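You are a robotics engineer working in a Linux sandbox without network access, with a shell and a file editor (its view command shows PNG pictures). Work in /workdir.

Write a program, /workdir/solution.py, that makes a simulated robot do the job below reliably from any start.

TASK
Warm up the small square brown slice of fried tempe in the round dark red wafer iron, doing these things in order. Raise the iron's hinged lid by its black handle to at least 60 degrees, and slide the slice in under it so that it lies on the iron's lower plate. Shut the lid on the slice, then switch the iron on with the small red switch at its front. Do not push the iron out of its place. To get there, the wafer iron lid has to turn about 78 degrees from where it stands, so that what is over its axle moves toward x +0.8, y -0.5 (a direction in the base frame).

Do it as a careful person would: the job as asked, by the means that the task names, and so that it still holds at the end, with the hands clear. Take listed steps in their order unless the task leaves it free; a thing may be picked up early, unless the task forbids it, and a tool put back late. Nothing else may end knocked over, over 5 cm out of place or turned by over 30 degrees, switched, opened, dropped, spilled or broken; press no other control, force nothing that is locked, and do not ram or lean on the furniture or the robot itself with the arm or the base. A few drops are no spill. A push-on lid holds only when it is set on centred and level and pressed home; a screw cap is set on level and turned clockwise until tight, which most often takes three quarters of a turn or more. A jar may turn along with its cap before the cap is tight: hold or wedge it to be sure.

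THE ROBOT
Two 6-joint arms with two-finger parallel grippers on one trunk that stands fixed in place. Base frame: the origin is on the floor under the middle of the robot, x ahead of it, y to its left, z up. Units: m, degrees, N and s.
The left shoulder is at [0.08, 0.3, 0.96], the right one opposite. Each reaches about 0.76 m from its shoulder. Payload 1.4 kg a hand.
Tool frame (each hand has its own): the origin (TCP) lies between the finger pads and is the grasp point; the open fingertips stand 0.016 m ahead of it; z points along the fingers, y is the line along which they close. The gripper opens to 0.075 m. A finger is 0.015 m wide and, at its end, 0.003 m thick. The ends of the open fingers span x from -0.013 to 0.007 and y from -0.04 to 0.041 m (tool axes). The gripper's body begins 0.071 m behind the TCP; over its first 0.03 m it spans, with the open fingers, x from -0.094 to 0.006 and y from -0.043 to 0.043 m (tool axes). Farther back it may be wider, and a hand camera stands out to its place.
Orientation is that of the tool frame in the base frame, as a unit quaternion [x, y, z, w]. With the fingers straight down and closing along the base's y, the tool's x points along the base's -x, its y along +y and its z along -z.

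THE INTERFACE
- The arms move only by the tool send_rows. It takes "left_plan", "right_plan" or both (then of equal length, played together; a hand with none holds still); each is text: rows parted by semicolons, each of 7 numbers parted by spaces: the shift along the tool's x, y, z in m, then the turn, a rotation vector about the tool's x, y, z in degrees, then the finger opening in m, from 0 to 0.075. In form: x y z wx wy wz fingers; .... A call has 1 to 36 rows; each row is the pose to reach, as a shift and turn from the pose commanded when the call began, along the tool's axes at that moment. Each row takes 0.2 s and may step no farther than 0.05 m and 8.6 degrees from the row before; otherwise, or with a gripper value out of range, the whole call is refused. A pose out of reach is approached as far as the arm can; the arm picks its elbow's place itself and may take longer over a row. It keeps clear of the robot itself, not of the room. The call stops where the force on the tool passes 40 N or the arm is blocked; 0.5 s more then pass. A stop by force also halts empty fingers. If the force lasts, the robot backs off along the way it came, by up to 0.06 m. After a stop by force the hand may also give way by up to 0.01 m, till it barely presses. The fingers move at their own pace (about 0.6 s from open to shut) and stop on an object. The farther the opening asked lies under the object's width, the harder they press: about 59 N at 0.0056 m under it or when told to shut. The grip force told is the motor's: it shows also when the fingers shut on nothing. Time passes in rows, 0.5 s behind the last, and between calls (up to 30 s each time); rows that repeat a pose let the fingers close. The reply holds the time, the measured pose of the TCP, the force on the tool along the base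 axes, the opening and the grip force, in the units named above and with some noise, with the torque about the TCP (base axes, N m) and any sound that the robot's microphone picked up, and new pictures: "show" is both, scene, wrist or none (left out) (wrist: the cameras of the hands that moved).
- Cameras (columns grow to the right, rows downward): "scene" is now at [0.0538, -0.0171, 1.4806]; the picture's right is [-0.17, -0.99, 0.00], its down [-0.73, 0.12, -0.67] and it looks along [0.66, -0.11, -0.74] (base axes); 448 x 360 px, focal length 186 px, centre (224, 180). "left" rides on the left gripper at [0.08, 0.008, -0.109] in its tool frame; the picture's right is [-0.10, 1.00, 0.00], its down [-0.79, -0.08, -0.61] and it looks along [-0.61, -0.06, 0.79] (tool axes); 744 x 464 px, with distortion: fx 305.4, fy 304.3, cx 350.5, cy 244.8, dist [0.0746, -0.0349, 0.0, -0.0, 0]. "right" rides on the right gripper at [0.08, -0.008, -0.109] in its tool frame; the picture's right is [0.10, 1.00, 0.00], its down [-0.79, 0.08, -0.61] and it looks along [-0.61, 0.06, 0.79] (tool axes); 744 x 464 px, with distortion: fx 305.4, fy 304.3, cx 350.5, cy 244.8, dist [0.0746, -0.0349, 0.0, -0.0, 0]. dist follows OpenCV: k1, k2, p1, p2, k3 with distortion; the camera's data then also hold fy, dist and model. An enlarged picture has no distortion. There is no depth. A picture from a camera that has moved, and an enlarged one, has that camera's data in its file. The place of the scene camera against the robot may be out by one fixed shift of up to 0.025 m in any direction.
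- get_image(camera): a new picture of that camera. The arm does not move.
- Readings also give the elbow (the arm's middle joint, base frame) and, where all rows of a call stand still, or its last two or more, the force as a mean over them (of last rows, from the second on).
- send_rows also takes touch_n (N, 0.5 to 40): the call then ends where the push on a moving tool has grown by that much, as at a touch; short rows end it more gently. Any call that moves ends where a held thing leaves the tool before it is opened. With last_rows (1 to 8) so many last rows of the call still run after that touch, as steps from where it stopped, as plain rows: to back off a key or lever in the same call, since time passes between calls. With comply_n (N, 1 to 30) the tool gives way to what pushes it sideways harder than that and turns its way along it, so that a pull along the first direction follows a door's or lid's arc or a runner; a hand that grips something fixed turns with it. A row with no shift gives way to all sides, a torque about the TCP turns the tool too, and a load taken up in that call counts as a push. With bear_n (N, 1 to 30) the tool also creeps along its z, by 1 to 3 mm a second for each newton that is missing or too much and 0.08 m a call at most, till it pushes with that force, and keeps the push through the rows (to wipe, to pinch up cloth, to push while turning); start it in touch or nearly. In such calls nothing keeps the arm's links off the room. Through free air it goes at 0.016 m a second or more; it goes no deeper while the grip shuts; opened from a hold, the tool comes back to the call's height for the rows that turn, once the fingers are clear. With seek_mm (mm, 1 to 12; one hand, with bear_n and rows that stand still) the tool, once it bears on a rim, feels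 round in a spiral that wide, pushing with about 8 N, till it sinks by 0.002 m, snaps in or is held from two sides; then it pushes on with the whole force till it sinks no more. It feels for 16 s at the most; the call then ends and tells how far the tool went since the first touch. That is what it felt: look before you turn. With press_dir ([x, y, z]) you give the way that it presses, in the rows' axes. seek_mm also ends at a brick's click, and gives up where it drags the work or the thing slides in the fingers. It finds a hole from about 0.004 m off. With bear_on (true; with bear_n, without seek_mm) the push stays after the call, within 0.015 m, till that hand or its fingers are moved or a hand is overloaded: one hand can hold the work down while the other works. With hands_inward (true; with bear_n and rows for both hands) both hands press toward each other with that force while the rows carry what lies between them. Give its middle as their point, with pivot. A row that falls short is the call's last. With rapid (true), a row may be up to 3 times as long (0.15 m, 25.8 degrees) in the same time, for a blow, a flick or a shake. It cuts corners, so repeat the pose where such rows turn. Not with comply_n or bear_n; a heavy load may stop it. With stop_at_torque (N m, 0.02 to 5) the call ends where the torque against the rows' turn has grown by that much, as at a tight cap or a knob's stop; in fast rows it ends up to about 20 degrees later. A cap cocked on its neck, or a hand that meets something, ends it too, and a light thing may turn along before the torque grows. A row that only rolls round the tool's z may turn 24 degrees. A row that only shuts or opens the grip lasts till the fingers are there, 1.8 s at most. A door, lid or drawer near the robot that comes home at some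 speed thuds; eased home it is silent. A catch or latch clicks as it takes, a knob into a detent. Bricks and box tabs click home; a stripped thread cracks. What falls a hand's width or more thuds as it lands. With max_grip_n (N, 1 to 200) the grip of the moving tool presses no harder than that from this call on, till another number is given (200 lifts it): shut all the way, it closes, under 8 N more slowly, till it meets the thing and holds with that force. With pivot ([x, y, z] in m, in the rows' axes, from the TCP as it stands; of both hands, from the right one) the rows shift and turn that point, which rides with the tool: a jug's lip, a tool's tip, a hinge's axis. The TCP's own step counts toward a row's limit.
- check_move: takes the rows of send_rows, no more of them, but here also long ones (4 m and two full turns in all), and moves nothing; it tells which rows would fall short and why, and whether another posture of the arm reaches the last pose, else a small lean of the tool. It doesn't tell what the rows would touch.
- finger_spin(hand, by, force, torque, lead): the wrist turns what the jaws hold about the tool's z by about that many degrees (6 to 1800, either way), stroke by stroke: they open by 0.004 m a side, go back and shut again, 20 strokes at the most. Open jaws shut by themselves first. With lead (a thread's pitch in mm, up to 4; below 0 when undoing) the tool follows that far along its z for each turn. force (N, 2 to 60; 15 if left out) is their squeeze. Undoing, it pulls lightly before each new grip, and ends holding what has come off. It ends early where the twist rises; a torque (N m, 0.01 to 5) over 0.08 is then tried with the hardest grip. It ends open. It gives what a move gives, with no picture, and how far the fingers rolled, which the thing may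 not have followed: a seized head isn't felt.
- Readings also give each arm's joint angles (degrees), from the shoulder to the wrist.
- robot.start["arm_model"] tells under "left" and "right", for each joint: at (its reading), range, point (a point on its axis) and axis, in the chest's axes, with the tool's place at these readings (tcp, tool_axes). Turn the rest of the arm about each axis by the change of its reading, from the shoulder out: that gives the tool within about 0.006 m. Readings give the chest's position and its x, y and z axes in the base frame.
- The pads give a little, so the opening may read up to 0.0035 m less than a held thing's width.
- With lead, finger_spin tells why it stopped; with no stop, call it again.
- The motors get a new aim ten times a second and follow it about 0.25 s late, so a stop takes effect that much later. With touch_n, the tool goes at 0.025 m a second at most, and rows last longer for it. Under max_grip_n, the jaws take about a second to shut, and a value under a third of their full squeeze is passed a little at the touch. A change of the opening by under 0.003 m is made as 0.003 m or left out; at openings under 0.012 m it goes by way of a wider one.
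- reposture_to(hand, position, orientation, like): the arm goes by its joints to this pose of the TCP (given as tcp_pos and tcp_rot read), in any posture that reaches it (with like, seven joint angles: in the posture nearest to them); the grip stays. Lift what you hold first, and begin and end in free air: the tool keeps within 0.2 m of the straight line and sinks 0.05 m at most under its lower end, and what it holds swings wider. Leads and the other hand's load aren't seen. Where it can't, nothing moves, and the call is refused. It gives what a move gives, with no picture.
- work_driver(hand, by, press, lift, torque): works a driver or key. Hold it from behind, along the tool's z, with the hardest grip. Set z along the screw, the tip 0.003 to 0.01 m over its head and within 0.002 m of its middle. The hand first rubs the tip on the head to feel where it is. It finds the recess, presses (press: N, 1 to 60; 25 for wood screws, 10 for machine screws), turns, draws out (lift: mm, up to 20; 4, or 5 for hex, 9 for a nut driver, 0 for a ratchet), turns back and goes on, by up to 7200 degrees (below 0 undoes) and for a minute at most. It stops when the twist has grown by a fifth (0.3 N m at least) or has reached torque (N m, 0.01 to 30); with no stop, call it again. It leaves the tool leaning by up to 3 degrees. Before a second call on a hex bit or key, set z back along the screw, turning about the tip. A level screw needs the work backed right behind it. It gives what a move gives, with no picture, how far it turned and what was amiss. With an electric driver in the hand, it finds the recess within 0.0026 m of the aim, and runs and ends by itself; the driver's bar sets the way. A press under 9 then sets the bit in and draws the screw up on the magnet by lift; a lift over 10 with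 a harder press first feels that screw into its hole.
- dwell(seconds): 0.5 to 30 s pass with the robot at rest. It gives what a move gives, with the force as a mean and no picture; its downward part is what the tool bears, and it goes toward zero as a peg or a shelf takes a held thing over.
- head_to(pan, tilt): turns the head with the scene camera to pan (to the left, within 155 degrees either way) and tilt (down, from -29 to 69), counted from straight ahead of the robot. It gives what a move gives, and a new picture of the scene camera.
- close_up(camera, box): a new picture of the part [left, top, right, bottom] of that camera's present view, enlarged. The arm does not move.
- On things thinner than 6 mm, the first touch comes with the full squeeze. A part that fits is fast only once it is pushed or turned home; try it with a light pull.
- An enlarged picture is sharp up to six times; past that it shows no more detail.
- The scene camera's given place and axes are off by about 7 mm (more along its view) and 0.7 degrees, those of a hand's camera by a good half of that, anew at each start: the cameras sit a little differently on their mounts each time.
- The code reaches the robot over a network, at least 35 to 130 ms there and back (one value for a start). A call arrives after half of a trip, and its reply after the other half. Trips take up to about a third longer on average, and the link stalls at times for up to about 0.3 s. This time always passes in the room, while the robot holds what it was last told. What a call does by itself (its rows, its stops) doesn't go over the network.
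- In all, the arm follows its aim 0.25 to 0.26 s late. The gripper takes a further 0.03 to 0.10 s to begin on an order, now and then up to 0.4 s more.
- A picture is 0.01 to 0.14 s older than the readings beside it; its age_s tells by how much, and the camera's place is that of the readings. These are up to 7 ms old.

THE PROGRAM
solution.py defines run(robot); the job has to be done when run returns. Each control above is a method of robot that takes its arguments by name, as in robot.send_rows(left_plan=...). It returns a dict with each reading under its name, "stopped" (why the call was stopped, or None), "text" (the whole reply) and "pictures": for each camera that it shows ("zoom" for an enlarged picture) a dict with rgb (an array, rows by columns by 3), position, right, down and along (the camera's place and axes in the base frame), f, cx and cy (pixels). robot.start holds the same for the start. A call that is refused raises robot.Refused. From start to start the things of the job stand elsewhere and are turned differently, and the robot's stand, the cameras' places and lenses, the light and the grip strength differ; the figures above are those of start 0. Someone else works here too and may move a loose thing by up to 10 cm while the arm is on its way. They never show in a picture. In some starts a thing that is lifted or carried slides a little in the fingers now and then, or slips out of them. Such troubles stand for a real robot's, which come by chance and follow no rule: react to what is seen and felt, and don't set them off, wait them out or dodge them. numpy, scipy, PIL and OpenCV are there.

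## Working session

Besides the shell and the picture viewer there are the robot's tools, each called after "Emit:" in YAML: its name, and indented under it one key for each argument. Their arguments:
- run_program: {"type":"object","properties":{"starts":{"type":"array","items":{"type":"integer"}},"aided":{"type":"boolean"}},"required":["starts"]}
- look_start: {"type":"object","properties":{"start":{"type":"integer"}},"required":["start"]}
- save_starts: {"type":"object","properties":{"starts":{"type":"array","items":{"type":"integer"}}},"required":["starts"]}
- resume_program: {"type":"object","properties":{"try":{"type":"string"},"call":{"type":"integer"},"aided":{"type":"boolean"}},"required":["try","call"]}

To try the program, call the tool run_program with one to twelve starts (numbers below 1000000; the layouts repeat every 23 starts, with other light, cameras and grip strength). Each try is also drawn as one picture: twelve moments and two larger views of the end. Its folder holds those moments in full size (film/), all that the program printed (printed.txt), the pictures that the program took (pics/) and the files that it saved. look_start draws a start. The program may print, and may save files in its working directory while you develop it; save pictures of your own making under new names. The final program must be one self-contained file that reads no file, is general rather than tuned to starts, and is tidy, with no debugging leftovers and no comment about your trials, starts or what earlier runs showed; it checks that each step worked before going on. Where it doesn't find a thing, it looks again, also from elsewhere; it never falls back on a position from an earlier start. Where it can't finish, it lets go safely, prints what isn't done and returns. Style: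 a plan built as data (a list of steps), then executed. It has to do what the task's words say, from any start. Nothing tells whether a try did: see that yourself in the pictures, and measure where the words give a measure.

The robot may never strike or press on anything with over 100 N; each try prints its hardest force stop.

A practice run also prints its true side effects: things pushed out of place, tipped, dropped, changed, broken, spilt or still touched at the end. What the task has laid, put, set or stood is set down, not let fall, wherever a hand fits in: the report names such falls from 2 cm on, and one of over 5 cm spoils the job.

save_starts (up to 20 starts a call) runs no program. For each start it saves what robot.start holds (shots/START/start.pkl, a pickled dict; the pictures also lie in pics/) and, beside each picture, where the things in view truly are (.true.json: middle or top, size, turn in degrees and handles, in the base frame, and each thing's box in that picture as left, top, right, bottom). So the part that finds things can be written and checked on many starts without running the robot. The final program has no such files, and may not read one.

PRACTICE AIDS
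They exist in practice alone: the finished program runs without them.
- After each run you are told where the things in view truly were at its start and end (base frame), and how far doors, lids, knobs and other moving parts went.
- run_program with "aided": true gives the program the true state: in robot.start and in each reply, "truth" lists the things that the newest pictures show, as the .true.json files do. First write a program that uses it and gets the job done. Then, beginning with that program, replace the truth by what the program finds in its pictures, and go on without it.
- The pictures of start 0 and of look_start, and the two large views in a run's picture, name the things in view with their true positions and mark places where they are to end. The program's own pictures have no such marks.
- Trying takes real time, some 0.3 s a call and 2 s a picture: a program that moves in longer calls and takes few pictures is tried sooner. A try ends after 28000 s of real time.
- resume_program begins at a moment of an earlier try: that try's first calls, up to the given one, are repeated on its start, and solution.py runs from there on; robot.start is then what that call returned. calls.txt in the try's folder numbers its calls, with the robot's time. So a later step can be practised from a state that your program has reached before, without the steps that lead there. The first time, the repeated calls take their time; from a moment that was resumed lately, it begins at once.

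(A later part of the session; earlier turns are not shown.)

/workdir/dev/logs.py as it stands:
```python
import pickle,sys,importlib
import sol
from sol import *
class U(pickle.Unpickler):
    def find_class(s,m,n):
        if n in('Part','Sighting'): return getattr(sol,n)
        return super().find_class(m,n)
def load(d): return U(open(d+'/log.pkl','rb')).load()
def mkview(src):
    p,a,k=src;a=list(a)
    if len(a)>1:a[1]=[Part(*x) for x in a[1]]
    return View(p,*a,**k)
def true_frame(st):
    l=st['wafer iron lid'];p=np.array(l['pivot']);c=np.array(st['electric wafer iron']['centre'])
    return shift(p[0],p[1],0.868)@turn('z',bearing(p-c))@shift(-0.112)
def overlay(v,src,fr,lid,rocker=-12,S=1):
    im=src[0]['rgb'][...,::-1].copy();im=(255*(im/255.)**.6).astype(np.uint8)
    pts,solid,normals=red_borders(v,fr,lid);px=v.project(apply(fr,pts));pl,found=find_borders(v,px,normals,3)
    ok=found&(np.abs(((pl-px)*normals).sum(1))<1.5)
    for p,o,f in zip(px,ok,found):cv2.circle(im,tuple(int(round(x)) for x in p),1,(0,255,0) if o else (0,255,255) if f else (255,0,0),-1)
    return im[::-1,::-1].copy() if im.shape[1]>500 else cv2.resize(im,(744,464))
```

```bash
cd /workdir/dev; cat p3_arm.py; cat dbg.py; cat sab.py
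```

```text
# ---------------------------------------------------------------------- arms

WIDE = 0.075
MOST_ROWS, ROW_LENGTH, ROW_TURN = 36, 0.045, 8.0
JOINT_MARGIN = np.array([[3, 3], [3, 3], [26, 3], [3, 3], [6, 6], [5, 5]])
LEVER = 0.1     # weighs a turn (radians) against a shift


def difference(target, actual):
    turned = Rotation.from_matrix(target[:3, :3] @ actual[:3, :3].T).as_rotvec()
    return np.r_[(target - actual)[:3, 3], LEVER * turned]


class Joints:
    """An arm's chain of joints (radians): what it reaches, and how far its readings err."""

    def __init__(self, start, side):
        model = start["arm_model"][side]
        self.moving = [i for i, (low, high) in enumerate(model["range"]) if high > low]
        chest = pose(np.array(start["chest axes"]).T, start["chest position"])
        self.first = np.radians(model["at"])[self.moving]
        self.limits = np.radians(np.array(model["range"])[self.moving] + JOINT_MARGIN * (1, -1))
        self.pivots = apply(chest, np.array(model["point"])[self.moving])
        self.axes = unit(np.array(model["axis"])[self.moving] @ chest[:3, :3].T)
        self.tool = chest @ pose(np.array(model["tool_axes"]).T, model["tcp"])
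        self.shoulder = self.pivots[0]
        self.errors = np.zeros(9)   # of the six joints, then of the head camera's place
        self.doubt = np.diag([np.radians(2)] * 6 + [0.015] * 3) ** 2

    def chain(self, angles):
        """The tool's pose at these angles, and how it changes with each of them."""
        matrix, placed = np.eye(4), []
        for pivot, axis, angle in zip(self.pivots, self.axes, angles - self.first):
            placed.append((apply(matrix, pivot), matrix[:3, :3] @ axis))
            matrix = matrix @ twist(np.r_[0, 0, 0, axis * angle], pivot)
        tool = matrix @ self.tool
        return tool, np.array([np.r_[np.cross(axis, tool[:3, 3] - pivot), LEVER * axis] for pivot, axis in placed]).T

    def solve(self, target):
        """The angles that bring the tool nearest to the target, with room to spare."""
        angles = self.first.copy()
        angles[0] += np.radians(bearing(target[:3, 3] - self.shoulder)) * np.sign(self.axes[0, 2])
        for _ in range(30):
            tool, slopes = self.chain(angles)
            miss = difference(target, tool)
            if norm(miss) < 0.0005:
                break
            slopes[:, np.where(slopes.T @ miss < 0, angles <= self.limits[:, 0], angles >= self.limits[:, 1])] = 0
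            step = np.linalg.solve(slopes.T @ slopes + 1e-4 * np.eye(6), slopes.T @ miss)
            angles = np.clip(angles + np.clip(step, -0.26, 0.26), *self.limits.T)
        return angles

    def nearest(self, target):
        """The target itself if it is in reach, else the reachable pose next to it."""
        tool = self.chain(self.solve(target))[0]
        return target if norm(difference(target, tool)) < 0.0005 else tool

    def misreading(self, angles):
        """What takes the tool's true pose to its reading, in this posture."""
        return self.chain(angles)[0] @ inv(self.chain(angles + self.errors[:6])[0])

    def learn(self, angles, seen):
        """Weighs in a sighting of the tool's true pose (one step of a Kalman filter)."""
        tool, slopes = self.chain(angles + self.errors[:6])
        slopes = np.c_[slopes, np.eye(6, 3)]
        miss = difference(seen, shift(*self.errors[6:]) @ tool)
        gain = self.doubt @ slopes.T @ inv(slopes @ self.doubt @ slopes.T + 0.002 ** 2 * np.eye(6))
        self.errors = self.errors + gain @ miss
        self.doubt = self.doubt - gain @ slopes @ self.doubt


class Arm:
    """One arm with its gripper and camera.  Poses are as the arm reads them, unless told."""

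    def __init__(self, robot, side):
        self.robot, self.side, self.reply = robot, side, robot.start
        self.joints = Joints(robot.start, side)
        self.command = self.tool
        self.opening = WIDE
        self.least_gap = None        # set while the fingers are shut on something
        self.offset = np.zeros(3)    # of the camera from its given place, in tool axes
        self.iron = None             # the iron's true pose, as well as this arm knows it

    @property
    def tool(self):
        return pose(Rotation.from_quat(self.reply[self.side + "_tcp_rot"]).as_matrix(),
                    self.reply[self.side + "_tcp_pos"])

    @property
    def angles(self):
        return np.radians(self.reply[self.side + "_joint angles"])[self.joints.moving]

    @property
    def gap(self):
        return self.reply[self.side + "_opening"]

    @property
    def holding(self):
        return self.least_gap is not None and self.gap > self.least_gap

    @property
    def lag(self):
        """The shift by which the command now stands beyond the tool."""
        return shift(*(self.command - self.tool)[:3, 3])

    @property
    def frame(self):
        """The iron's pose among the readings of the present posture."""
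        return self.joints.misreading(self.angles) @ self.iron

    @property
    def place(self):
        """The tool's pose in the iron's frame."""
        return inv(self.frame) @ self.tool

    def at(self, place):
        """The reading at which the tool will stand at `place` in the iron's frame."""
        target = self.iron @ place
        return self.joints.misreading(self.joints.solve(target) - self.joints.errors[:6]) @ target

    def shortfall(self, place):
        """By how much the tool fails to reach `place` in the iron's frame."""
        target = self.at(place)
        return norm(difference(target, self.joints.nearest(target)))

    def note_frame(self, frame, head_frame):
        """Takes in where this hand's camera has just seen the iron."""
        upright = shift(*head_frame[:3, 3]) @ turn("z", bearing(head_frame[:, 0]))
        self.joints.learn(self.angles, upright @ inv(frame) @ self.tool)
        self.iron = inv(self.joints.misreading(self.angles)) @ frame

    def near_body(self, forward, height, heading, pitch):
        """A pose `forward` of the shoulder and `height` above it."""
        return tool_pose(self.joints.shoulder + (forward, 0, height), heading, pitch)

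    def _send(self, rows, **options):
        """One call of send_rows; tells why it ended early, if it did."""
        plan = []
        for target in rows:
            local = inv(self.command) @ target
            row = (*local[:3, 3], *Rotation.from_matrix(local[:3, :3]).as_rotvec(degrees=True), self.opening)
            plan.append(" ".join(f"{value:.5f}" for value in row))
        self.reply = self.robot.send_rows(**{self.side + "_plan": "; ".join(plan)}, **options)
        why = self.reply["stopped"] or ("out of reach" if "out of reach" in self.reply["text"] else None)
        self.command = self.tool if why else rows[-1]
        return why

    def _close(self, **options):
        """Keeps the hand still until the closing fingers have come to rest."""
        for _ in range(6):
            before = self.gap
            self._send([self.command] * 3, **options)
            if abs(self.gap - before) < 0.0006:
                break

    def move(self, *poses, opening=None, step=0.035, hold=1, **options):
        """Goes through the poses on straight lines, `step` a row, and rests `hold` rows."""
        self.opening = self.opening if opening is None else opening
        path = [self.joints.nearest(target) for target in route([self.command, *poses], step)] or [self.command]
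        path += path[-1:] * hold
        while path:
            path = route([self.command, *path], ROW_LENGTH, ROW_TURN)
            rows = path[:MOST_ROWS]
            why, done = self._send(rows, **options), len(rows)
            if why and "left the tool" in why and self.least_gap:
                done = 1 + int(np.argmin([distance(row, self.tool) for row in rows]))
                self._close()
            elif why:
                raise Failed(f"the {self.side} arm fell short: {why}")
            if self.least_gap and not self.holding:
                raise Failed(f"the {self.side} hand lost its hold")
            path = path[done:]

    def grip(self, force, least_gap, most_gap):
        """Shuts the fingers on a thing that leaves them between the two gaps."""
        self.opening = 0.0
        self._close(max_grip_n=force)
        if not least_gap < self.gap < most_gap:
            raise Failed(f"the {self.side} hand missed its hold")
        self.least_gap = least_gap

    def release(self, opening):
        self.least_gap = None
        self.move(opening=opening, hold=2)

    def look(self, *poses, **options):
        """Moves, comes to rest and takes a picture."""
        self.move(*poses, hold=2, **options)
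        picture = self.robot.get_image(camera=self.side)["pictures"][self.side]
        hand = [moved(solid, self.tool) for solid in hand_parts(max(self.gap, 0))]
        return View(picture, self.tool[:3, :3] @ self.offset, hand)

    def withdraw(self):
        """Backs out along the fingers, rises, and comes to rest near the body."""
        rest = self.near_body(0.30, 0.14, 0, 45)
        if distance(rest, self.command) > 0.1:
            back = self.command @ shift(z=-0.07)
            self.move(back, step=0.02, hold=0)
            self.move(shift(z=max(rest[2, 3] - 0.06 - back[2, 3], 0)) @ back, rest)


# ===================== development logging (not part of the program) =====================
import pickle as _pickle, time as _time, traceback as _tb
np.set_printoptions(precision=1, suppress=True, linewidth=220)
_TEXT = []; _print = print
def _log(*a): _TEXT.append(' '.join(str(x) for x in a))
def print(*a):
    _log('!!', *a)
    if not str(a[0]).startswith('Done'): _print(*a)
_LOG = []; _FITS = []; _STATE = {}
class _Spy:
    def __init__(s, r):
        s._r = r; s.start = r.start; s.Refused = r.Refused; s.n = 0; s._truth(r.start)
    def _truth(s, rep):
        for t in rep.get('truth', []) or []: _STATE[t['name']] = t
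    def __getattr__(s, name):
        def call(**k):
            rep = getattr(s._r, name)(**k); s.n += 1; s._truth(rep); _STATE['n'] = s.n
            _LOG.append((s.n, name, k, {a: b for a, b in rep.items() if a != 'pictures'}))
            extra = [f'{a}: {b}' for a, b in rep.items() if a not in s.start and a not in ('pictures', 'truth') and 'joints allow' not in a and 'times' not in a and 'mean force' not in a and 'stopped in' not in a]
            if name == 'send_rows':
                h = 'left' if 'left_plan' in k else 'right'
                tr = ''
                if 'wafer iron lid' in _STATE: tr = ' |lid %s sw %s sl %s' % (_STATE['wafer iron lid']['now'], _STATE.get('wafer iron switch', {}).get('now'), _STATE.get('fried tempe slice', {}).get('centre')) + _iron_moved()
                _log('#%d t%.1f %s n%d' % (s.n, rep['t'], h[0], k[h + '_plan'].count(';') + 1), rep[h + '_tcp_pos'], 'F', rep[h + '_ft_force'], 'o', rep[h + '_opening'], rep[h + '_gripper_force'], 'q', np.round(rep[h + '_joint angles']).astype(int)[[0, 1, 3, 4, 5, 6]], rep['stopped'] or '', *extra, tr)
            elif extra and name != 'get_image': _log('#%d' % s.n, name, *extra)
            return rep
        return call
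def _iron_moved():
    t = _STATE.get('electric wafer iron'); now = np.r_[np.array(t['centre']) * 1000, t['yaw']]
    d = now - _STATE.setdefault('first', now); last = _STATE.get('last', d * 0); _STATE['last'] = d
    return ' IRON %s' % d.round().astype(int) if np.abs(d - last).max() > 0.5 else ''
def _true_frame():
    l = _STATE.get('wafer iron lid')
    if not l: return None
    p = np.array(l['pivot']); c = np.array(_STATE['electric wafer iron']['centre'])
    return shift(p[0], p[1], 0.868) @ turn('z', bearing(p - c)) @ shift(-0.112)
def _wrap(cls, name, after):
    f = getattr(cls, name)
    def g(*a, **k):
        r = f(*a, **k); after(r, *a, **k); return r
    setattr(cls, name, g)
_View_init = View.__init__
def _vi(s, picture, *a, **k):
    _View_init(s, picture, *a, **k); s.src = (picture, a, k); s.n = _STATE.get('n', 0)
View.__init__ = _vi
def _spyfn(name, show):
    f = globals()[name]
    def g(view, *a, **k):
        r = f(view, *a, **k); _FITS.append((name, view.n, view.src, a, k, r, dict(_STATE))); show(r, view, *a, **k); return r
    globals()[name] = g
def _show_iron(r, view, frame, lid, about, *a, **k):
    T = _true_frame(); s = ''
    if T is not None:
        E = T @ inv(r.frame); s = 'true-read rot %s pos %s' % (Rotation.from_matrix(E[:3, :3]).as_rotvec(degrees=True), (apply(E, about) - about) * 1000)
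    _log('    iron@%d share %.2f n %d lid %.1f tcp %s moved %s' % (view.n, r.share, r.count, r.lid, apply(inv(r.frame), about) * 1000, (apply(inv(r.frame), about) - apply(inv(frame), about)) * 1000), s)
def _show_slice(r, view, frame, middle, *a, **k):
    T = _true_frame(); s = ''
    if T is not None and r and 'fried tempe slice' in _STATE:
        t = _STATE['fried tempe slice']; s = 'err %s yaw %.0f' % ((r[0] - apply(inv(T), t['centre'])) * 1000, wrap(r[1] + bearing(T[:, 0]) - t['yaw'], 180))
    _log('    slice@%d' % view.n, middle * 1000, '->', (r[0] * 1000, round(r[1]), *[round(float(x), 2) for x in r[2:]]) if r else None, s)
_spyfn('fit_iron', _show_iron); _spyfn('fit_slice', _show_slice)
_spyfn('camera_offset', lambda r, view, *a: _log('    offset@%d' % view.n, r[0] * 1000, '%.2f' % r[1]))
_spyfn('switch_is_on', lambda r, view, *a: _log('    switch@%d' % view.n, r))
_spyfn('spot_slices', lambda r, view, *a, **k: None)
for _n in [n for n in vars(Job) if not n.startswith('_') and callable(getattr(Job, n))]:
    if _n in globals().get('_QUIET', ('head_close_up', 'head_views', 'handle_pose', 'outward', 'swing', 'note_iron', 'track_iron', 'track_slice', 'over_slice', 'choose_place', 'sight_iron')): continue
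    def _mk(f, n):
        def g(*a, **k):
            r = f(*a, **k); _log('<', n, '' if r is None else r); return r
        return g
    setattr(Job, _n, _mk(getattr(Job, _n), _n))
PLAN = [st._replace(action=getattr(Job, st.action.__name__), check=st.check and getattr(Job, st.check.__name__)) for st in PLAN]
_wrap(Joints, 'learn', lambda r, j, *a: _STATE.__setitem__('errors', np.r_[np.degrees(j.errors[:6]), j.errors[6:] * 1000]))
_run = run
def run(robot):
    try: _run(_Spy(robot))
    except Exception: print(_tb.format_exc())
    finally:
        open('log.txt', 'w').write('\n'.join(_TEXT) + '\n')
        seen = {}
        fits = [(n, i, seen.setdefault(id(src[0]), ({a: b for a, b in src[0].items()}, tuple(list(map(tuple, x)) if isinstance(x, list) else x for x in src[1]), src[2])), a, k, tuple(r) if isinstance(r, tuple) else r, st) for n, i, src, a, k, r, st in _FITS]
        _pickle.dump((_LOG, fits), open('log.pkl', 'wb'))


# ---- development only: stands in for mishaps, to exercise the recovery paths
_MODES = MODES
_send0 = Arm._send
def _send_sab(s, rows, **o):
    st = _STATE
    if 'rng' not in st:
        st['rng'] = np.random.default_rng(int(abs(sum(s.robot.start['left_ft_force']) + sum(s.robot.start['left_tcp_pos']) * 7) * 1e5))
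        st['drop'] = st['rng'].uniform(*DROP); st['way'] = 0; st['lid'] = st['rng'].uniform(0.08, 0.6); st['rway'] = 0
    key = 'way' if s.side == 'left' else 'rway'; lim = 'drop' if s.side == 'left' else 'lid'
    if s.least_gap and lim in _MODES and st[lim] is not None:
        prev = s.command
        for i, r in enumerate(rows):
            st[key] += distance(prev, r); prev = r
            if st[key] > st[lim]:
                print('sabotage', lim, round(st[lim], 3)); st[lim] = None
                _send0(s, rows[:i + 1], **o)
                if s.side == 'right': return 'made-up stop'
                s.opening = 0.05; _send0(s, [s.command] * 2); s.opening = 0.0; _send0(s, [s.command] * 6)
                return 'the held thing left the tool'
    return _send0(s, rows, **o)
Arm._send = _send_sab
if 'switch' in _MODES:
    _hi = Job.home_in
    def _hi2(s, arm, target, see, tol, grounded=False):
        if not grounded and 'sw' not in _STATE:
            _STATE['sw'] = 1; raise Failed('sabotage switch')
        return _hi(s, arm, target, see, tol, grounded)
    Job.home_in = _hi2
```

```bash
cd /workdir/dev; cat p2_vision.py; cat lg.sh sm.py st.py; ls ../runs | tail -30
```

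```text
# -------------------------------------------------------------------- vision

class View:
    """A picture with its camera; `hidden` are solids known to stand before the lens."""

    def __init__(self, picture, offset=(0, 0, 0), hidden=()):
        self.rgb = cv2.GaussianBlur(picture["rgb"].astype(np.float32), (0, 0), 0.9)
        self.size = np.array(self.rgb.shape[1::-1])
        u, _, vt = np.linalg.svd(np.array([picture[k] for k in ("right", "down", "along")]).T)
        self.axes = u @ vt
        self.eye = np.asarray(picture["position"]) + offset
        self.focal = np.array([picture["f"], picture.get("fy", picture["f"])])
        self.centre = np.array([picture["cx"], picture["cy"]]) - 0.5
        self.bend = picture.get("dist", (0, 0))[:2]
        self.hidden = list(hidden)
        self.light = self.rgb.sum(2)
        self.red = self.rgb[..., 0] + self.rgb[..., 2] - 2 * self.rgb[..., 1]

    def _stretch(self, flat):
        r2 = np.minimum((flat * flat).sum(-1, keepdims=True), 2.3)
        return 1 + self.bend[0] * r2 + self.bend[1] * r2 * r2

    def project(self, points):
        local = (np.asarray(points) - self.eye) @ self.axes
        flat = local[..., :2] / np.maximum(local[..., 2:], 1e-4)
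        return flat * self._stretch(flat) * self.focal + self.centre

    def rays(self, pixels):
        flat = bent = (np.atleast_2d(pixels) - self.centre) / self.focal
        for _ in range(4):
            flat = bent / self._stretch(flat)
        return unit(np.c_[flat, np.ones(len(flat))]) @ self.axes.T

    def inside(self, pixels, margin=4):
        return ((pixels >= margin) & (pixels < self.size - 1 - margin)).all(-1)

    def red_mask(self):
        """From -1 (not the iron's red) to 1 (surely)."""
        return np.clip((self.red / (self.light + 30) - 0.2) / 0.08, -1, 1)

    def box_round(self, point, radius):
        """The box for a close-up that shows `radius` all round a point."""
        half = radius * self.focal[0] / norm(point - self.eye) * self.size / self.size[1]
        half = np.clip(half, self.size / 12, self.size / 2 - 1)
        middle = np.clip(self.project(point), half, self.size - half)
        return [int(round(v)) for v in (*(middle - half), *(middle + half))]


def sample(image, pixels):
    return map_coordinates(image, np.moveaxis(pixels[..., ::-1], -1, 0), order=1, mode="nearest")


def peak(values, index):
    """The top of each row's hill near `index`, as a fractional index, and its height."""
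    rows, last = np.arange(len(values)), values.shape[1] - 2
    for _ in range(4):
        index = np.clip(index, 1, last)
        near = np.stack([values[rows, index + k] for k in (-1, 0, 1)])
        top = index + np.clip((near[0] - near[2]) / np.minimum(2 * (near[0] - 2 * near[1] + near[2]), -1e-6), -1, 1)
        index = index + near.argmax(0) - 1
    return top, near[1]


def camera_offset(view, tool, opening):
    """Where a hand's camera truly sits (tool axes), told by the fingertips in its picture."""
    points, ahead, sides = [], [], []
    for side in (-1, 1):
        line = (FINGERTIP + (0, opening / 2, 0)) * (1, side, 1)
        for start, end, count in zip(line, line[1:], (8, 5, 2, 14)):
            points += [start + (end - start) * t for t in (np.arange(count) + 0.5) / count]
            ahead += [(end - start) * 0.01] * count
            sides += [side] * count
    points = np.array(points)

    def pixels(offset):
        return view.project(apply(tool, points - offset))

    along = unit(pixels(-np.array(ahead)) - pixels(0))
    outward = along[:, ::-1] * (1, -1) * np.array(sides)[:, None]
    shade = np.log(view.light + 30)
    grid = np.mgrid[-0.016:0.0161:0.001, -0.014:0.0141:0.001, -0.021:0.0211:0.003].reshape(3, -1).T
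    tried = pixels(grid[:, None])
    rise = sample(shade, tried + 1.5 * outward) - sample(shade, tried - 1.5 * outward)
    offset = grid[np.clip(rise, -0.1, 0.3).sum(1).argmax()]
    for reach in (4, 3, 2):
        steps = np.arange(-reach - 1, reach + 1.1, 0.5)
        profile = sample(view.light, pixels(offset)[:, None] + steps[:, None] * outward[:, None])
        rise = profile[:, 4:] - profile[:, :-4]
        top, height = peak(rise, rise.argmax(1))
        found = pixels(offset) + (steps[2] + top * 0.5)[:, None] * outward
        clear = height > 12
        fit = least_squares(lambda x: np.r_[((pixels(x) - found) * outward).sum(1) * clear, x / 0.01],
                            offset, loss="cauchy", f_scale=0.5, x_scale=0.001)
        offset = fit.x
    agree = (np.abs(fit.fun[:-3]) < 0.7) & clear
    return offset, agree.reshape(2, -1).mean(1).min()


Sighting = namedtuple("Sighting", "frame lid share count")
NEAR_SEARCH, FAR_SEARCH = (16, 10, 6, 4, 3), (28, 20, 14, 10, 6, 4, 3)


def solids_in(view, frame, lid):
    """All that the view is known to hold, the colour of each, and the eye, in the iron's frame."""
    solids = iron_parts(lid) + [moved(solid, inv(frame)) for solid in view.hidden]
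    return solids, np.array([solid.colour for solid in solids] + [DARK]), apply(inv(frame), view.eye)


def red_borders(view, frame, lid):
    """Where the model's red borders on other colours: points, their solids, and the ways out of red."""
    solids, colours, eye = solids_in(view, frame, lid)
    borders = []
    for index, solid in enumerate(solids):
        if solid.colour == UNKNOWN:
            continue
        points, outward, along = outline(solid, eye)
        within, _ = cast(solids, eye, points - 0.0015 * outward - eye)
        beyond, depth = cast(solids, eye, points + 0.0015 * outward - eye)
        pixels = view.project(apply(frame, points))
        keep = (within == index) & (colours[beyond] == 1 - solid.colour) & (depth > 0.985) & view.inside(pixels)
        normal = unit(view.project(apply(frame, points + 1e-4 * along)) - pixels)[:, ::-1] * (1, -1)
        out = np.sign(((view.project(apply(frame, points + 1e-4 * outward)) - pixels) * normal).sum(1))
        normal *= out[:, None] * (1 if solid.colour == RED else -1)
        borders.append((points[keep], np.full(keep.sum(), index), normal[keep]))
    return [np.concatenate(column) for column in zip(*borders)]


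def find_borders(view, pixels, normals, reach):
    """Looks along each normal for where red ends; gives the places and which were found."""
    steps = np.arange(-reach - 2, reach + 2.1, 0.5)
    lines = pixels[:, None] + steps[:, None] * normals[:, None]
    sideways = normals[:, None, ::-1] * (1.5, -1.5)
    red, light = (np.mean([sample(image, lines + k * sideways) for k in (-1, 0, 1)], 0)
                  for image in (view.red, view.light))
    drop = red[:, :-6] - red[:, 6:]
    hue = np.maximum(red / (light + 30), 0)
    sure = np.clip((hue[:, :-6] - hue[:, 6:]) / 0.12, 0, 1)
    best = (np.sqrt(np.maximum(drop, 0)) * sure * np.exp(-0.35 * (steps[3:-3] / reach) ** 2)).argmax(1)
    top, height = peak(drop, best)
    found = (height > 5) & (sure[np.arange(len(best)), best] > 0.4)
    return pixels + (steps[3] + top * 0.5)[:, None] * normals, found


def fit_iron(view, frame, lid, about, doubt, reaches=NEAR_SEARCH):
    """Bends the iron's pose and lid angle onto the picture's red borders.

    `doubt` tells how far the given pose may be off: shift, tilt, turn and lid angle.
    """
    first, scale = frame, np.r_[[doubt[0]] * 3, np.radians([doubt[1], doubt[1], doubt[2], doubt[3]])]
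    first_lid, x = lid, np.zeros(7)
    for reach in reaches:
        points, solid, normals = red_borders(view, frame, lid)
        if len(points) < 20:
            return Sighting(first, first_lid, 0.0, 0)
        places, found = find_borders(view, view.project(apply(frame, points)), normals, reach)
        on_lid, shut = solid < len(LID), apply(inv(lid_pose(lid)), points)

        def misfit(x):
            swung = apply(lid_pose(first_lid + np.degrees(x[6])), shut)
            pixels = view.project(apply(twist(x, about) @ first, np.where(on_lid[:, None], swung, points)))
            return ((pixels - places) * normals).sum(1)[found]

        def cost(x):
            soft = max(0.7, reach / 5)
            error = misfit(x) / soft
            return np.r_[np.sign(error) * np.sqrt(np.log1p(error * error)), 2 * x / scale]

        x = least_squares(cost, x, x_scale=scale, max_nfev=15).x
        frame, lid = twist(x, about) @ first, first_lid + np.degrees(x[6])
    millimetre = 0.001 * view.focal[0] / norm(apply(frame, points[found]) - view.eye, axis=1)
    count = int((np.abs(misfit(x)) < np.maximum(1.5, millimetre)).sum())
    return Sighting(frame, lid, count / len(points), count)


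def slide_iron(view, frame, lid, reach, cell=5):
    """Slides the model's red patch over the picture; gives the best score and pose."""
    cells = view.size // cell
    pad = reach // cell
    grid = np.stack(np.meshgrid(*(np.arange(-pad, n + pad) for n in cells)), -1)
    solids, colours, eye = solids_in(view, frame, lid)
    rays = view.rays(((grid + 0.5) * cell - 0.5).reshape(-1, 2)) @ frame[:3, :3]
    seen = colours[cast(solids[:len(solids) - len(view.hidden)], eye, rays)[0]].reshape(grid.shape[:2])
    covered = cast(solids[len(solids) - len(view.hidden):], eye, rays)[0].reshape(grid.shape[:2]) >= 0
    patch = (seen == RED).astype(np.float32)
    patch -= (cv2.dilate(patch, np.ones((7, 7))) > 0) & (seen == DARK)
    mask = cv2.resize(view.red_mask()[:cells[1] * cell, :cells[0] * cell], tuple(cells), interpolation=cv2.INTER_AREA)
    mask[covered[pad:-pad, pad:-pad]] = 0
    scores = cv2.matchTemplate(patch, np.maximum(mask, -0.5).astype(np.float32), cv2.TM_CCORR)
    row, column = np.unravel_index(scores.argmax(), scores.shape)
    middle = apply(frame, (0, 0, PLATE_HEIGHT))
    ray = view.rays(view.project(middle) + (pad - np.array([column, row])) * cell)[0]
    return scores.max(), shift(*(view.eye + ray * norm(middle - view.eye) - middle)) @ frame


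def red_blobs(view):
    """Guesses of the iron's place from the picture's larger red patches, the largest first."""
    count, labels, stats, middles = cv2.connectedComponentsWithStats((view.red_mask() > 0).astype(np.uint8))
    guesses = []
    for index in 1 + np.argsort(-stats[1:count, cv2.CC_STAT_AREA])[:3]:
        rays = view.rays(np.argwhere(labels == index)[:, ::-1])
        ahead = view.rays(middles[index])[0]
        width = np.ptp(rays @ unit(np.cross(ahead, (0, 0, 1))))
        if 0.12 < width < 0.7:
            guesses.append(view.eye + ahead * 2 * IRON_RADIUS / width)
    return guesses


def search_iron(view, lid):
    """The upright iron in a close picture of it, with its front on the robot's side."""
    guesses = red_blobs(view)
    if not guesses:
        return Sighting(np.eye(4), lid, 0.0, 0)
    place = shift(*guesses[0]) @ shift(z=-0.07)
    tried = sorted((slide_iron(view, place @ turn("z", yaw), lid, 60, 6) for yaw in range(-90, 91, 10)),
                   key=lambda result: -result[0])
    return max((fit_iron(view, frame, lid, frame[:3, 3], (0.05, 0.7, 15, 10 if lid else 1)) for _, frame in tried[:3]),
               key=lambda sighting: sighting.share * sighting.count)


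def extent(pixels):
    """How far the pixels reach in each direction of the compass."""
    return (pixels @ COMPASS.T).max(0)


def switch_is_on(view, frame):
    """Which way the rocker is tipped, told by its outline; None if it is not plain to see."""
    shapes = [view.project(apply(frame, rocker(tilt).corners)) for tilt in (-SWITCH_TILT, SWITCH_TILT)]
    _, labels, _, middles = cv2.connectedComponentsWithStats((view.red_mask() > 0).astype(np.uint8))
    patch = labels == norm(middles - shapes[0].mean(0), axis=1).argmin()
    seen = extent(np.argwhere(patch)[:, ::-1])
    slack = np.c_[COMPASS, np.ones(len(COMPASS))]
    off, on = (norm(error - slack @ np.linalg.lstsq(slack, error, rcond=None)[0])
               for error in (extent(shape) - seen for shape in shapes))
    return None if min(off, on) > 0.8 * max(off, on) else bool(on < off)


def golden(rgb):
    """How golden each pixel is; grey, white and the iron's red count for little."""
    return np.maximum(np.minimum(rgb[..., 0] - rgb[..., 2], 3 * (rgb[..., 1] - rgb[..., 2])), 0)


def mottled(rgb):
    """Whether these pixels are patchy golden brown and pale, like the slice."""
    warmth = (rgb[:, 0] - rgb[:, 2]) / (rgb[:, 0] + rgb[:, 2] + 1)
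    low, high = np.percentile(warmth, (12, 88))
    return high > 0.22 and high - low > 0.1


def spot_slices(view, frame, height, cell=0.002, span=0.45):
    """Middles (iron frame) of slice-like patches, taken to lie at `height`."""
    axis = np.arange(-span, span, cell)
    points = np.stack([*np.meshgrid(axis, axis), np.full((len(axis),) * 2, height)], -1)
    pixels = view.project(apply(frame, points)).astype(np.float32)
    plan = cv2.remap(view.rgb, pixels[..., 0], pixels[..., 1], cv2.INTER_LINEAR, borderMode=cv2.BORDER_REPLICATE)
    gold = golden(plan)
    mask = (gold > 1.7 * cv2.medianBlur(gold.astype(np.uint8), 45) + 12) & view.inside(pixels, 0)
    mask = cv2.morphologyEx(mask.astype(np.uint8), cv2.MORPH_CLOSE, np.ones((3, 3)))
    mask = cv2.morphologyEx(mask, cv2.MORPH_OPEN, np.ones((5, 5)))
    count, labels, stats, _ = cv2.connectedComponentsWithStats(mask)
    sizes = stats[:, cv2.CC_STAT_AREA] * cell ** 2 / (SLICE_SIZE[0] * SLICE_SIZE[1])
    return [points[labels == index].mean(0) for index in range(1, count)
            if 0.35 < sizes[index] < 4 and mottled(plan[labels == index])]


def slice_pixels(view, centre, radius):
    """The pixels of the golden patch near `centre`, which is about `radius` in size, or None."""
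    rows, columns = np.indices(view.light.shape)
    away = np.hypot(columns - centre[0], rows - centre[1]) / radius
    gold, ring = golden(view.rgb), (away > 1.1) & (away < 1.8)
    if (away < 0.6).sum() < 20:
        return None
    ground, top = np.median(gold[ring]), np.percentile(gold[away < 1.1], 92)
    mask = ((gold > ground + 0.35 * (top - ground)) & (away < 2)).astype(np.uint8)
    mask = cv2.morphologyEx(mask, cv2.MORPH_OPEN, np.ones((3, 3)))
    reach = np.ones((2 * int(radius / 14) + 1,) * 2)
    count, labels = cv2.connectedComponents(cv2.dilate(mask, reach))
    if count < 2 or top < 1.5 * ground + 15:
        return None
    near = labels == np.bincount(labels[labels > 0], (2.2 - away)[labels > 0]).argmax()
    green = view.rgb[..., 1]
    pale = green > max((np.median(green[ring]) + np.percentile(green[near], 85)) / 2, np.percentile(green[ring], 90))
    patch = near & ((mask > 0) | pale)
    pixels = np.argwhere(patch)[:, ::-1]
    return pixels if len(pixels) > 30 and view.inside(pixels, 1).all() and mottled(view.rgb[patch]) else None


Lying = namedtuple("Lying", "middle yaw misfit")


def fit_slice(view, frame, middle, doubt):
    """How the slice lies (iron frame), from its outline near `middle`; None if it is not there.

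    `doubt` tells how far `middle` may be off, sideways and in height.
    """
    radius = 0.025 * view.focal[0] / norm(apply(frame, middle) - view.eye)
    pixels = slice_pixels(view, view.project(apply(frame, middle)), radius)
    if pixels is None:
        return None
    seen = extent(pixels)

    def cost(x):
        corners = apply(frame @ shift(*x[:3]) @ turn("z", x[3]), SLICE)
        millimetres = (extent(view.project(corners)) - seen) / radius * 25
        return np.r_[millimetres, 2 * (x[:3] - middle) / (doubt[0], doubt[0], doubt[1])]

    fit = min((least_squares(cost, np.r_[middle, yaw], x_scale=(0.005, 0.005, 0.005, 10), loss="soft_l1", max_nfev=30)
               for yaw in range(0, 180, 45)), key=lambda result: result.cost)
    misfit = np.sqrt(np.mean(fit.fun[:-3] ** 2))
    return Lying(fit.x[:3], fit.x[3], misfit) if misfit < 2.5 else None


def find_slices(view, frame, height=HALF_THICKNESS):
    """The slices in a picture, on the counter or on the iron, the best fitting first."""
    eye, found = apply(inv(frame), view.eye), []
    for spot in spot_slices(view, frame, height):
        on_counter, on_iron = (eye + (spot - eye) * (level + HALF_THICKNESS - eye[2]) / (spot - eye)[2]
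                               for level in (0.0, PLATE_HEIGHT))
        covered = cast(BASE, eye, (on_counter - eye)[None])[1][0] < 1
        middle = on_iron if covered else on_counter
        lying = fit_slice(view, frame, middle, (0.03, 0.003))
        if lying:
            found.append(lying._replace(middle=middle))
    return sorted(found, key=lambda lying: lying.misfit)
#!/bin/bash
# lg.sh run_dir from_pattern to_pattern
sed -n "/$2/,/$3/p" /workdir/runs/$1/log.txt | sed 's/true-read rot/R/; s/stopped in row \([0-9]*\).*left the tool[^|]*/LEFT@\1 /; s/, / /g; s/  */ /g' | cut -c1-${4:-170}
import sys,re,glob
for d in sorted(sum((glob.glob('/workdir/runs/'+a+'*') for a in sys.argv[1:]),[]),key=lambda d:(d.split('/')[-1][:3],int(d.split('start')[1]))):
    try: L=open(d+'/log.txt').read().splitlines()
    except OSError: print(d,'no log');continue
    out=[];n=0;iron=[]
    for l in L:
        m=re.match(r'#(\d+) t([\d.]+)',l)
        if m: n,t=m.groups()
        if l.startswith('!!') and 'Done:' not in l: out.append('@%s %s'%(n,l[3:].strip()[:90]))
        if l.startswith('<') and l.strip().endswith('False'): out.append('@%s %s'%(n,l))
        m=re.search(r'IRON (\[.*\])',l)
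        if m: iron.append('@%s%s'%(n,re.sub(r'\s+',' ',m.group(1))))
        m=re.search(r'heard: ([a-z ,]*)',l)
        if m and m.group(1).strip()!='click': out.append('@%s heard %s'%(n,m.group(1)))
    sh=[float(x) for x in re.findall(r'iron@\d+ share ([\d.]+)','\n'.join(L))]
    print(d.split('/')[-1],'calls',n,'t',t,'done',sum('Done:' in l for l in L),'iron',' '.join(iron[-3:]),'|',' ; '.join(out))
from logs import *
import glob,re
np.set_printoptions(precision=0,suppress=True,linewidth=220)
for d in sorted(sum((glob.glob('/workdir/runs/'+a+'*') for a in sys.argv[1:]),[])):
    L,F=load(d);cal={n:k for n,_,k,_ in L};rep={n:r for n,_,_,r in L}
    off=[ '%.2f'%r[1] for name,n,src,a,k,r,st in F if name=='camera_offset']
    best={}
    for name,n,src,a,k,r,st in F:
        if name=='fit_iron' and cal[n].get('camera') in('left','right'):
            if n not in best or best[n][0]<r[2]: best[n]=(r[2],r[3],norm(apply(inv(r[0]),a[2])-apply(inv(a[0]),a[2]))*1000,cal[n]['camera'][0],a[3][0]>0.02,r[0])
    s=' '.join('%s%.0f/%d'%(b[3].upper() if b[4] else b[3],b[0]*100,b[1])+('' if b[4] or b[2]<4 else '(%.0f)'%b[2]) for n,b in best.items())
    c=[n for n in rep if 'click' in str(rep[n].get('heard'))]
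    sw=''
    if c:
        n=c[0];fr=best[max(m for m in best if m<n)][5];R=rep[n-1];tool=pose(Rotation.from_quat(R['left_tcp_rot']).as_matrix(),R['left_tcp_pos'])
        sw='tip %s F %.0f steps %d'%((apply(inv(fr)@tool,TIP_MIDDLE)-SWITCH_TOUCH)*1000,np.array(R['left_ft_force'])@-fr[:3,0],n-max(m for m in best if m<n))
    print(d.split('start')[1],','.join(off),s,sw)
007_start9
008_start0
009_start0
010_start0
011_start0
012_start12
012_start19
013_start0
013_start17
013_start19
013_start3
013_start7
013_start8
014_start101
014_start102
014_start103
014_start104
014_start105
014_start106
014_start107
014_start108
014_start110
014_start112
015_start108
016_start116
016_start117
016_start119
016_start120
016_start121
016_start136
```

```bash
cd /workdir/dev; ./lg.sh 016_start120 "lid_is_shut" "ZZZZ" 190
```

```text
< lid_is_shut True
!! Done: shut the lid.
#60 t102.1 l n16 [0.3643 0.0325 0.998] F [1.0 1.3 -0.2] o 0.0 32.6 q [ 57 -5 146 -33 116 -76] |lid 0.2 sw -12.0 sl [0.553 -0.069 0.93]
#61 t103.6 l n4 [0.3761 0.018 0.9532] F [-1.4 -1.0 3.3] o 0.0 32.6 q [ 57 8 147 -48 115 -76] |lid 0.2 sw -12.0 sl [0.553 -0.069 0.93]
 iron@62 share 0.83 n 220 lid -0.2 tcp [-209.7 20.2 81. ] moved [ 2.4 -0. -4.4] R [ 5.9 -1.1 -2.7] pos [ 5.2 -3.4 -4.2]
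 iron@62 share 0.83 n 220 lid -0.2 tcp [-209.6 20.1 80.9] moved [-0.9 18.6 -3.4] R [ 5.9 -1.1 -2.7] pos [ 5.3 -3.6 -4.3]
 iron@62 share 0.83 n 222 lid -0.2 tcp [-209.7 20.3 81. ] moved [ 7.8 -13.3 -5.5] R [ 5.9 -1.1 -2.7] pos [ 5.3 -3.4 -4.2]
#63 t106.4 l n5 [0.3987 0.0107 0.9246] F [-2.2 2.1 1.0] o 0.0 32.7 q [ 54 18 144 -54 114 -77] |lid 0.2 sw -12.0 sl [0.553 -0.069 0.93]
 iron@64 share 0.80 n 229 lid -0.3 tcp [-186.2 23.9 53.6] moved [0.4 0.2 2. ] R [ 7.1 -0.2 -3.4] pos [ 5.4 -3.1 -3. ]
 switch@64 False
!! sabotage switch
#65 t108.3 l n3 [0.3988 0.0105 0.9249] F [-1.0 1.1 2.3] o 0.022 0.1 q [ 54 18 143 -54 114 -77] |lid 0.2 sw -12.0 sl [0.553 -0.069 0.93]
#66 t109.8 l n4 [0.3449 0.042 0.9443] F [3.5 -3.4 -3.9] o 0.022 0.1 q [ 60 3 155 -50 119 -75] |lid 0.2 sw -12.0 sl [0.553 -0.069 0.93]
#67 t114.3 l n19 [0.3589 0.3005 1.0582] F [-2.4 -0.4 -3.0] o 0.022 0.1 q [ 0 -24 114 44 90 0] |lid 0.2 sw -12.0 sl [0.553 -0.069 0.93]
#68 t115.5 r n3 [0.3603 -0.2996 1.0565] F [-2.8 1.6 -2.8] o 0.0504 0.0 q [ 0 -24 115 44 90 0] |lid 0.2 sw -12.0 sl [0.553 -0.069 0.93]
 iron@69 share 0.95 n 257 lid -0.3 tcp [-0.2 -0. 0.3] moved [-0.2 -0. 0.3] R [-0.2 0.7 0.4] pos [-12.8 -19.4 -18.8]
#70 t118.3 r n9 [0.5424 -0.1223 1.0257] F [-6.4 -2.7 -2.5] o 0.0504 0.1 q [19 29 63 49 84 -7] |lid 0.2 sw -12.0 sl [0.553 -0.069 0.93]
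#71 t121.2 r n11 [0.546 -0.1204 0.9786] F [0.3 -0.4 7.9] o 0.0504 0.0 q [19 27 78 33 84 -7] |lid -0.0 sw -12.0 sl [0.553 -0.069 0.93]
#72 t124.8 l n15 [0.3632 0.0382 0.992] F [0.1 3.4 2.0] o 0.0 0.0 q [ 57 -4 148 -36 117 -75] |lid -0.0 sw -12.0 sl [0.553 -0.069 0.93]
#73 t126.3 l n4 [0.3764 0.0233 0.9495] F [-1.2 -0.1 1.9] o 0.0 0.1 q [ 57 10 148 -52 116 -75] |lid -0.0 sw -12.0 sl [0.553 -0.069 0.93]
 iron@74 share 0.78 n 225 lid -0.2 tcp [-213.1 25.8 78.4] moved [-2.2 0.7 -2. ] R [ 6.1 -1.1 -2.4] pos [ 4.3 -2.3 -3.1]
 iron@74 share 0.78 n 226 lid -0.2 tcp [-213. 25.6 78.3] moved [-8.4 9.8 -5.1] R [ 6.1 -1.1 -2.4] pos [ 4.3 -2.5 -3.2]
 iron@74 share 0.78 n 225 lid -0.2 tcp [-213.2 25.9 78.4] moved [ 2.7 -12.1 -3.5] R [ 6.2 -1.1 -2.5] pos [ 4.3 -2.1 -3.1]
#75 t129.4 l n5 [0.401 0.0083 0.925] F [-2.4 1.6 1.8] o 0.0 0.1 q [ 54 18 143 -54 113 -77] |lid -0.0 sw -12.0 sl [0.553 -0.069 0.93]
 iron@76 share 0.79 n 223 lid -0.5 tcp [-182.9 22.4 53.9] moved [ 1.9 -0.8 1. ] R [ 7.2 -0.3 -3.2] pos [ 5.4 -3.5 -3.1]
 switch@76 False
#77 t131.8 l n6 [0.4211 -0.0001 0.914] F [-0.8 1.2 0.9] o 0.0 0.1 q [ 52 25 139 -57 112 -77] |lid -0.0 sw -12.0 sl [0.553 -0.069 0.93]
 iron@78 share 0.66 n 134 lid -0.8 tcp [-159.6 23.5 41.2] moved [ 1.9 -0.3 -0.9] R [ 5.9 -0. -3.6] pos [ 6.8 -4.2 -4.8]
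 iron@78 share 0.66 n 135 lid -0.8 tcp [-159.6 23.5 41.2] moved [ 1.9 -0.3 -0.9] R [ 6. -0. -3.6] pos [ 6.7 -4.2 -4.8]
 switch@78 False
#79 t133.8 l n3 [0.4211 -0.0001 0.9141] F [-0.9 0.4 -0.4] o 0.0 0.0 q [ 52 25 139 -57 112 -77] |lid -0.0 sw -12.0 sl [0.553 -0.069 0.93]
 iron@80 share 0.67 n 137 lid -0.8 tcp [-159.4 23.6 40.9] moved [ 0.2 0.1 -0.4] R [ 5.8 -0.1 -3.8] pos [ 7. -4.3 -5.2]
 iron@80 share 0.67 n 137 lid -0.8 tcp [-159.4 23.6 40.9] moved [ 0.2 0.1 -0.4] R [ 5.8 -0.1 -3.7] pos [ 7. -4.3 -5.2]
 switch@80 False
#81 t136.0 l n3 [0.421 0.0002 0.9132] F [-0.8 0.1 -3.9] o 0.0 0.1 q [ 52 24 139 -57 112 -77] |lid -0.0 sw -12.0 sl [0.553 -0.069 0.93]
 iron@82 share 0.67 n 137 lid -0.7 tcp [-160.3 23.7 40.1] moved [-0.6 -0.2 0.2] R [ 5.8 -0. -3.8] pos [ 6.3 -4.1 -5.1]
 iron@82 share 0.67 n 137 lid -0.7 tcp [-160.2 23.7 40.1] moved [-0.5 -0.2 0.2] R [ 5.8 -0. -3.8] pos [ 6.3 -4.1 -5.1]
 switch@82 False
#83 t138.2 l n3 [0.4209 0.0003 0.9167] F [-0.5 0.4 -2.4] o 0.0 0.0 q [ 52 24 139 -56 112 -77] |lid -0.0 sw -12.0 sl [0.553 -0.069 0.93]
 iron@84 share 0.62 n 129 lid -0.6 tcp [-161. 24.3 43.8] moved [-0.7 0.6 0.1] R [ 6.3 0. -4.2] pos [ 6. -3.3 -4.9]
 iron@84 share 0.62 n 128 lid -0.6 tcp [-161.1 24.3 43.8] moved [-0.8 0.6 0.1] R [ 6.3 0. -4.2] pos [ 6. -3.3 -4.9]
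 switch@84 False
< home_in 
#85 t140.5 l n4 [0.4289 -0.0068 0.9229] F [-1.6 2.2 2.4] o 0.0 0.0 q [ 52 24 136 -55 112 -78] |lid -0.0 sw -12.0 sl [0.553 -0.069 0.93]
#86 t142.2 l n5 [0.3988 0.009 0.9263] F [2.1 -1.3 -1.4] o 0.0 0.0 q [ 55 19 143 -55 115 -77] |lid -0.0 sw -12.0 sl [0.553 -0.068 0.93]
 iron@87 share 0.74 n 229 lid -0.3 tcp [-186.4 26.2 56.1] moved [-2. 3.4 1.8] R [ 7.3 -0.3 -3.1] pos [ 6.2 0.8 -2.2]
 switch@87 False
#88 t144.0 l n4 [0.3382 0.0407 0.9477] F [2.2 -3.6 -2.1] o 0.0 0.1 q [ 62 3 156 -52 122 -75] |lid -0.0 sw -12.0 sl [0.553 -0.068 0.93]
#89 t148.3 l n18 [0.3592 0.2992 1.0576] F [-1.8 0.8 -4.2] o 0.0 0.0 q [ 0 -24 114 44 90 0] |lid -0.0 sw -12.0 sl [0.553 -0.068 0.93]
#90 t149.8 r n4 [0.5085 -0.1392 1.0053] F [5.2 3.2 1.9] o 0.0504 0.1 q [18 19 82 40 84 -8] |lid 0.0 sw -12.0 sl [0.553 -0.068 0.93]
#91 t152.2 r n9 [0.3623 -0.2987 1.0589] F [2.9 0.9 3.1] o 0.0504 0.1 q [ 0 -23 114 44 90 0] |lid 0.0 sw -12.0 sl [0.553 -0.068 0.93]
< switch_on 
< iron_is_on False
#92 t153.7 l n3 [0.3592 0.2994 1.0575] F [-0.5 -1.6 -0.6] o 0.022 0.1 q [ 0 -24 114 44 90 0] |lid 0.0 sw -12.0 sl [0.553 -0.068 0.93]
#93 t154.9 r n3 [0.3624 -0.2986 1.0589] F [2.7 0.9 1.5] o 0.0504 0.0 q [ 0 -23 114 44 90 0] |lid 0.0 sw -12.0 sl [0.553 -0.068 0.93]
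 iron@94 share 0.96 n 257 lid -0.5 tcp [ 0.1 0.1 -0.1] moved [ 0.1 0.1 -0.1] R [-0.2 0.7 0.3] pos [-12.7 -19.3 -18.8]
#95 t157.8 r n9 [0.5426 -0.1226 1.0273] F [-7.1 -2.5 -3.1] o 0.0504 0.1 q [19 30 62 49 85 -8] |lid 0.0 sw -12.0 sl [0.553 -0.068 0.93]
#96 t160.6 r n11 [0.5461 -0.12 0.9787] F [2.5 -0.2 8.9] o 0.0504 0.1 q [19 27 78 34 84 -8] |lid -0.0 sw -12.0 sl [0.553 -0.068 0.93]
#97 t164.3 l n15 [0.3636 0.0321 0.9948] F [0.3 -1.8 2.0] o 0.0 0.0 q [ 58 -4 147 -36 117 -75] |lid -0.0 sw -12.0 sl [0.553 -0.068 0.93]
#98 t165.8 l n4 [0.3756 0.021 0.9482] F [-1.5 -0.9 2.7] o 0.0 0.1 q [ 57 10 148 -52 116 -75] |lid -0.0 sw -12.0 sl [0.553 -0.068 0.93]
 iron@99 share 0.85 n 243 lid -0.3 tcp [-212.2 23. 76.4] moved [ 1.2 0.8 -2.8] R [ 6. -1.2 -2.4] pos [ 4.7 -2.8 -3.8]
 iron@99 share 0.85 n 243 lid -0.3 tcp [-212.1 22.9 76.3] moved [-3.9 15.3 -6.3] R [ 5.9 -1.2 -2.4] pos [ 4.8 -3. -3.9]
 iron@99 share 0.84 n 242 lid -0.3 tcp [-212.3 23.1 76.5] moved [ 4.5 -16.3 -3.9] R [ 6. -1.2 -2.5] pos [ 4.7 -2.7 -3.7]
#100 t168.3 l n5 [0.4006 0.0106 0.9237] F [-2.5 2.3 1.6] o 0.0 0.1 q [ 54 18 143 -54 113 -76] |lid -0.0 sw -12.0 sl [0.553 -0.068 0.93]
 iron@101 share 0.78 n 224 lid -0.5 tcp [-183.9 24.1 52.6] moved [ 1.5 -0.8 1.1] R [ 7.3 -0.3 -3.4] pos [ 5.7 -3.8 -3.1]
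 switch@101 False
#102 t170.5 l n6 [0.4201 -0.0018 0.9156] F [-1.7 1.3 1.6] o 0.0 0.1 q [ 53 24 139 -57 112 -77] |lid -0.0 sw -12.0 sl [0.553 -0.068 0.93]
 iron@103 share 0.62 n 148 lid -0.5 tcp [-160. 21.4 44.1] moved [ 1.2 -0.3 0.4] R [ 8.8 0.2 -4. ] pos [ 6.5 -4.3 -3.5]
 iron@103 share 0.61 n 148 lid -0.5 tcp [-160. 21.4 44.1] moved [ 1.2 -0.3 0.4] R [ 8.8 0.3 -4. ] pos [ 6.5 -4.3 -3.5]
 switch@103 False
< home_in 
#104 t172.7 l n4 [0.4275 -0.0059 0.9127] F [-2.8 1.6 1.3] o 0.0 0.1 q [ 52 27 137 -59 112 -77] |lid -0.0 sw -12.0 sl [0.553 -0.068 0.93]
#105 t173.7 l n2 [0.4285 -0.0068 0.912] F [-1.7 2.5 1.0] o 0.0 0.1 q [ 52 27 137 -59 112 -77] |lid -0.0 sw -12.0 sl [0.553 -0.068 0.93]
#106 t174.8 l n2 [0.4303 -0.0066 0.9112] F [-2.8 1.9 1.5] o 0.0 0.0 q [ 52 28 136 -59 112 -77] |lid -0.0 sw -12.0 sl [0.553 -0.068 0.93]
#107 t175.8 l n2 [0.4307 -0.0069 0.9113] F [-5.3 4.0 2.8] o 0.0 0.0 q [ 52 28 136 -59 112 -77] |lid -0.0 sw -11.5 sl [0.553 -0.068 0.93]
#108 t176.8 l n2 [0.4306 -0.007 0.9112] F [-7.5 4.9 2.9] o 0.0 0.0 q [ 52 28 136 -59 112 -77] |lid -0.0 sw -11.0 sl [0.553 -0.068 0.93]
#109 t177.9 l n2 [0.434 -0.0087 0.9131] F [-7.2 5.4 3.7] o 0.0 0.0 q [ 52 28 135 -59 112 -77] heard: click |lid -0.0 sw 12.0 sl [0.553 -0.069 0.93]
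#110 t179.7 l n6 [0.3981 0.0114 0.9165] F [2.1 -1.7 -2.1] o 0.0 0.0 q [ 55 21 144 -60 115 -76] |lid -0.0 sw 12.0 sl [0.553 -0.069 0.93]
 iron@111 share 0.61 n 146 lid -0.7 tcp [-185. 26.1 43.1] moved [ 0.4 2.2 -3.3] R [ 5.7 -0.8 -3.1] pos [ 8.1 -2.4 -5.4]
 iron@111 share 0.61 n 146 lid -0.7 tcp [-185. 26.1 43.1] moved [ 0.4 2.2 -3.3] R [ 5.7 -0.8 -3.1] pos [ 8.1 -2.4 -5.4]
 switch@111 True
#112 t182.0 l n4 [0.3401 0.0437 0.9359] F [2.7 -2.3 -3.0] o 0.0 0.0 q [ 61 8 158 -59 121 -74] |lid -0.0 sw 12.0 sl [0.553 -0.068 0.93]
#113 t186.3 l n18 [0.3578 0.3001 1.0566] F [-3.1 -1.4 -2.9] o 0.0 0.1 q [ 0 -24 115 44 90 0] |lid -0.0 sw 12.0 sl [0.553 -0.068 0.93]
#114 t187.8 r n4 [0.509 -0.1376 1.0059] F [4.2 2.1 0.9] o 0.0504 0.0 q [18 20 82 40 84 -8] |lid 0.0 sw 12.0 sl [0.553 -0.068 0.93]
#115 t190.3 r n9 [0.3638 -0.2974 1.0626] F [1.9 0.8 1.5] o 0.0504 0.0 q [ 1 -23 113 44 90 0] |lid 0.0 sw 12.0 sl [0.553 -0.068 0.93]
< switch_on 
 iron@116 share 0.88 n 238 lid -0.4 tcp [-0.1 -0. 0.1] moved [-0.1 -0. 0.1] R [-0.1 0.7 0.3] pos [-12.8 -19.3 -18.7]
< watch_iron 
< lid_is_shut True
< iron_is_on True
!! Done: switch the iron on.
```

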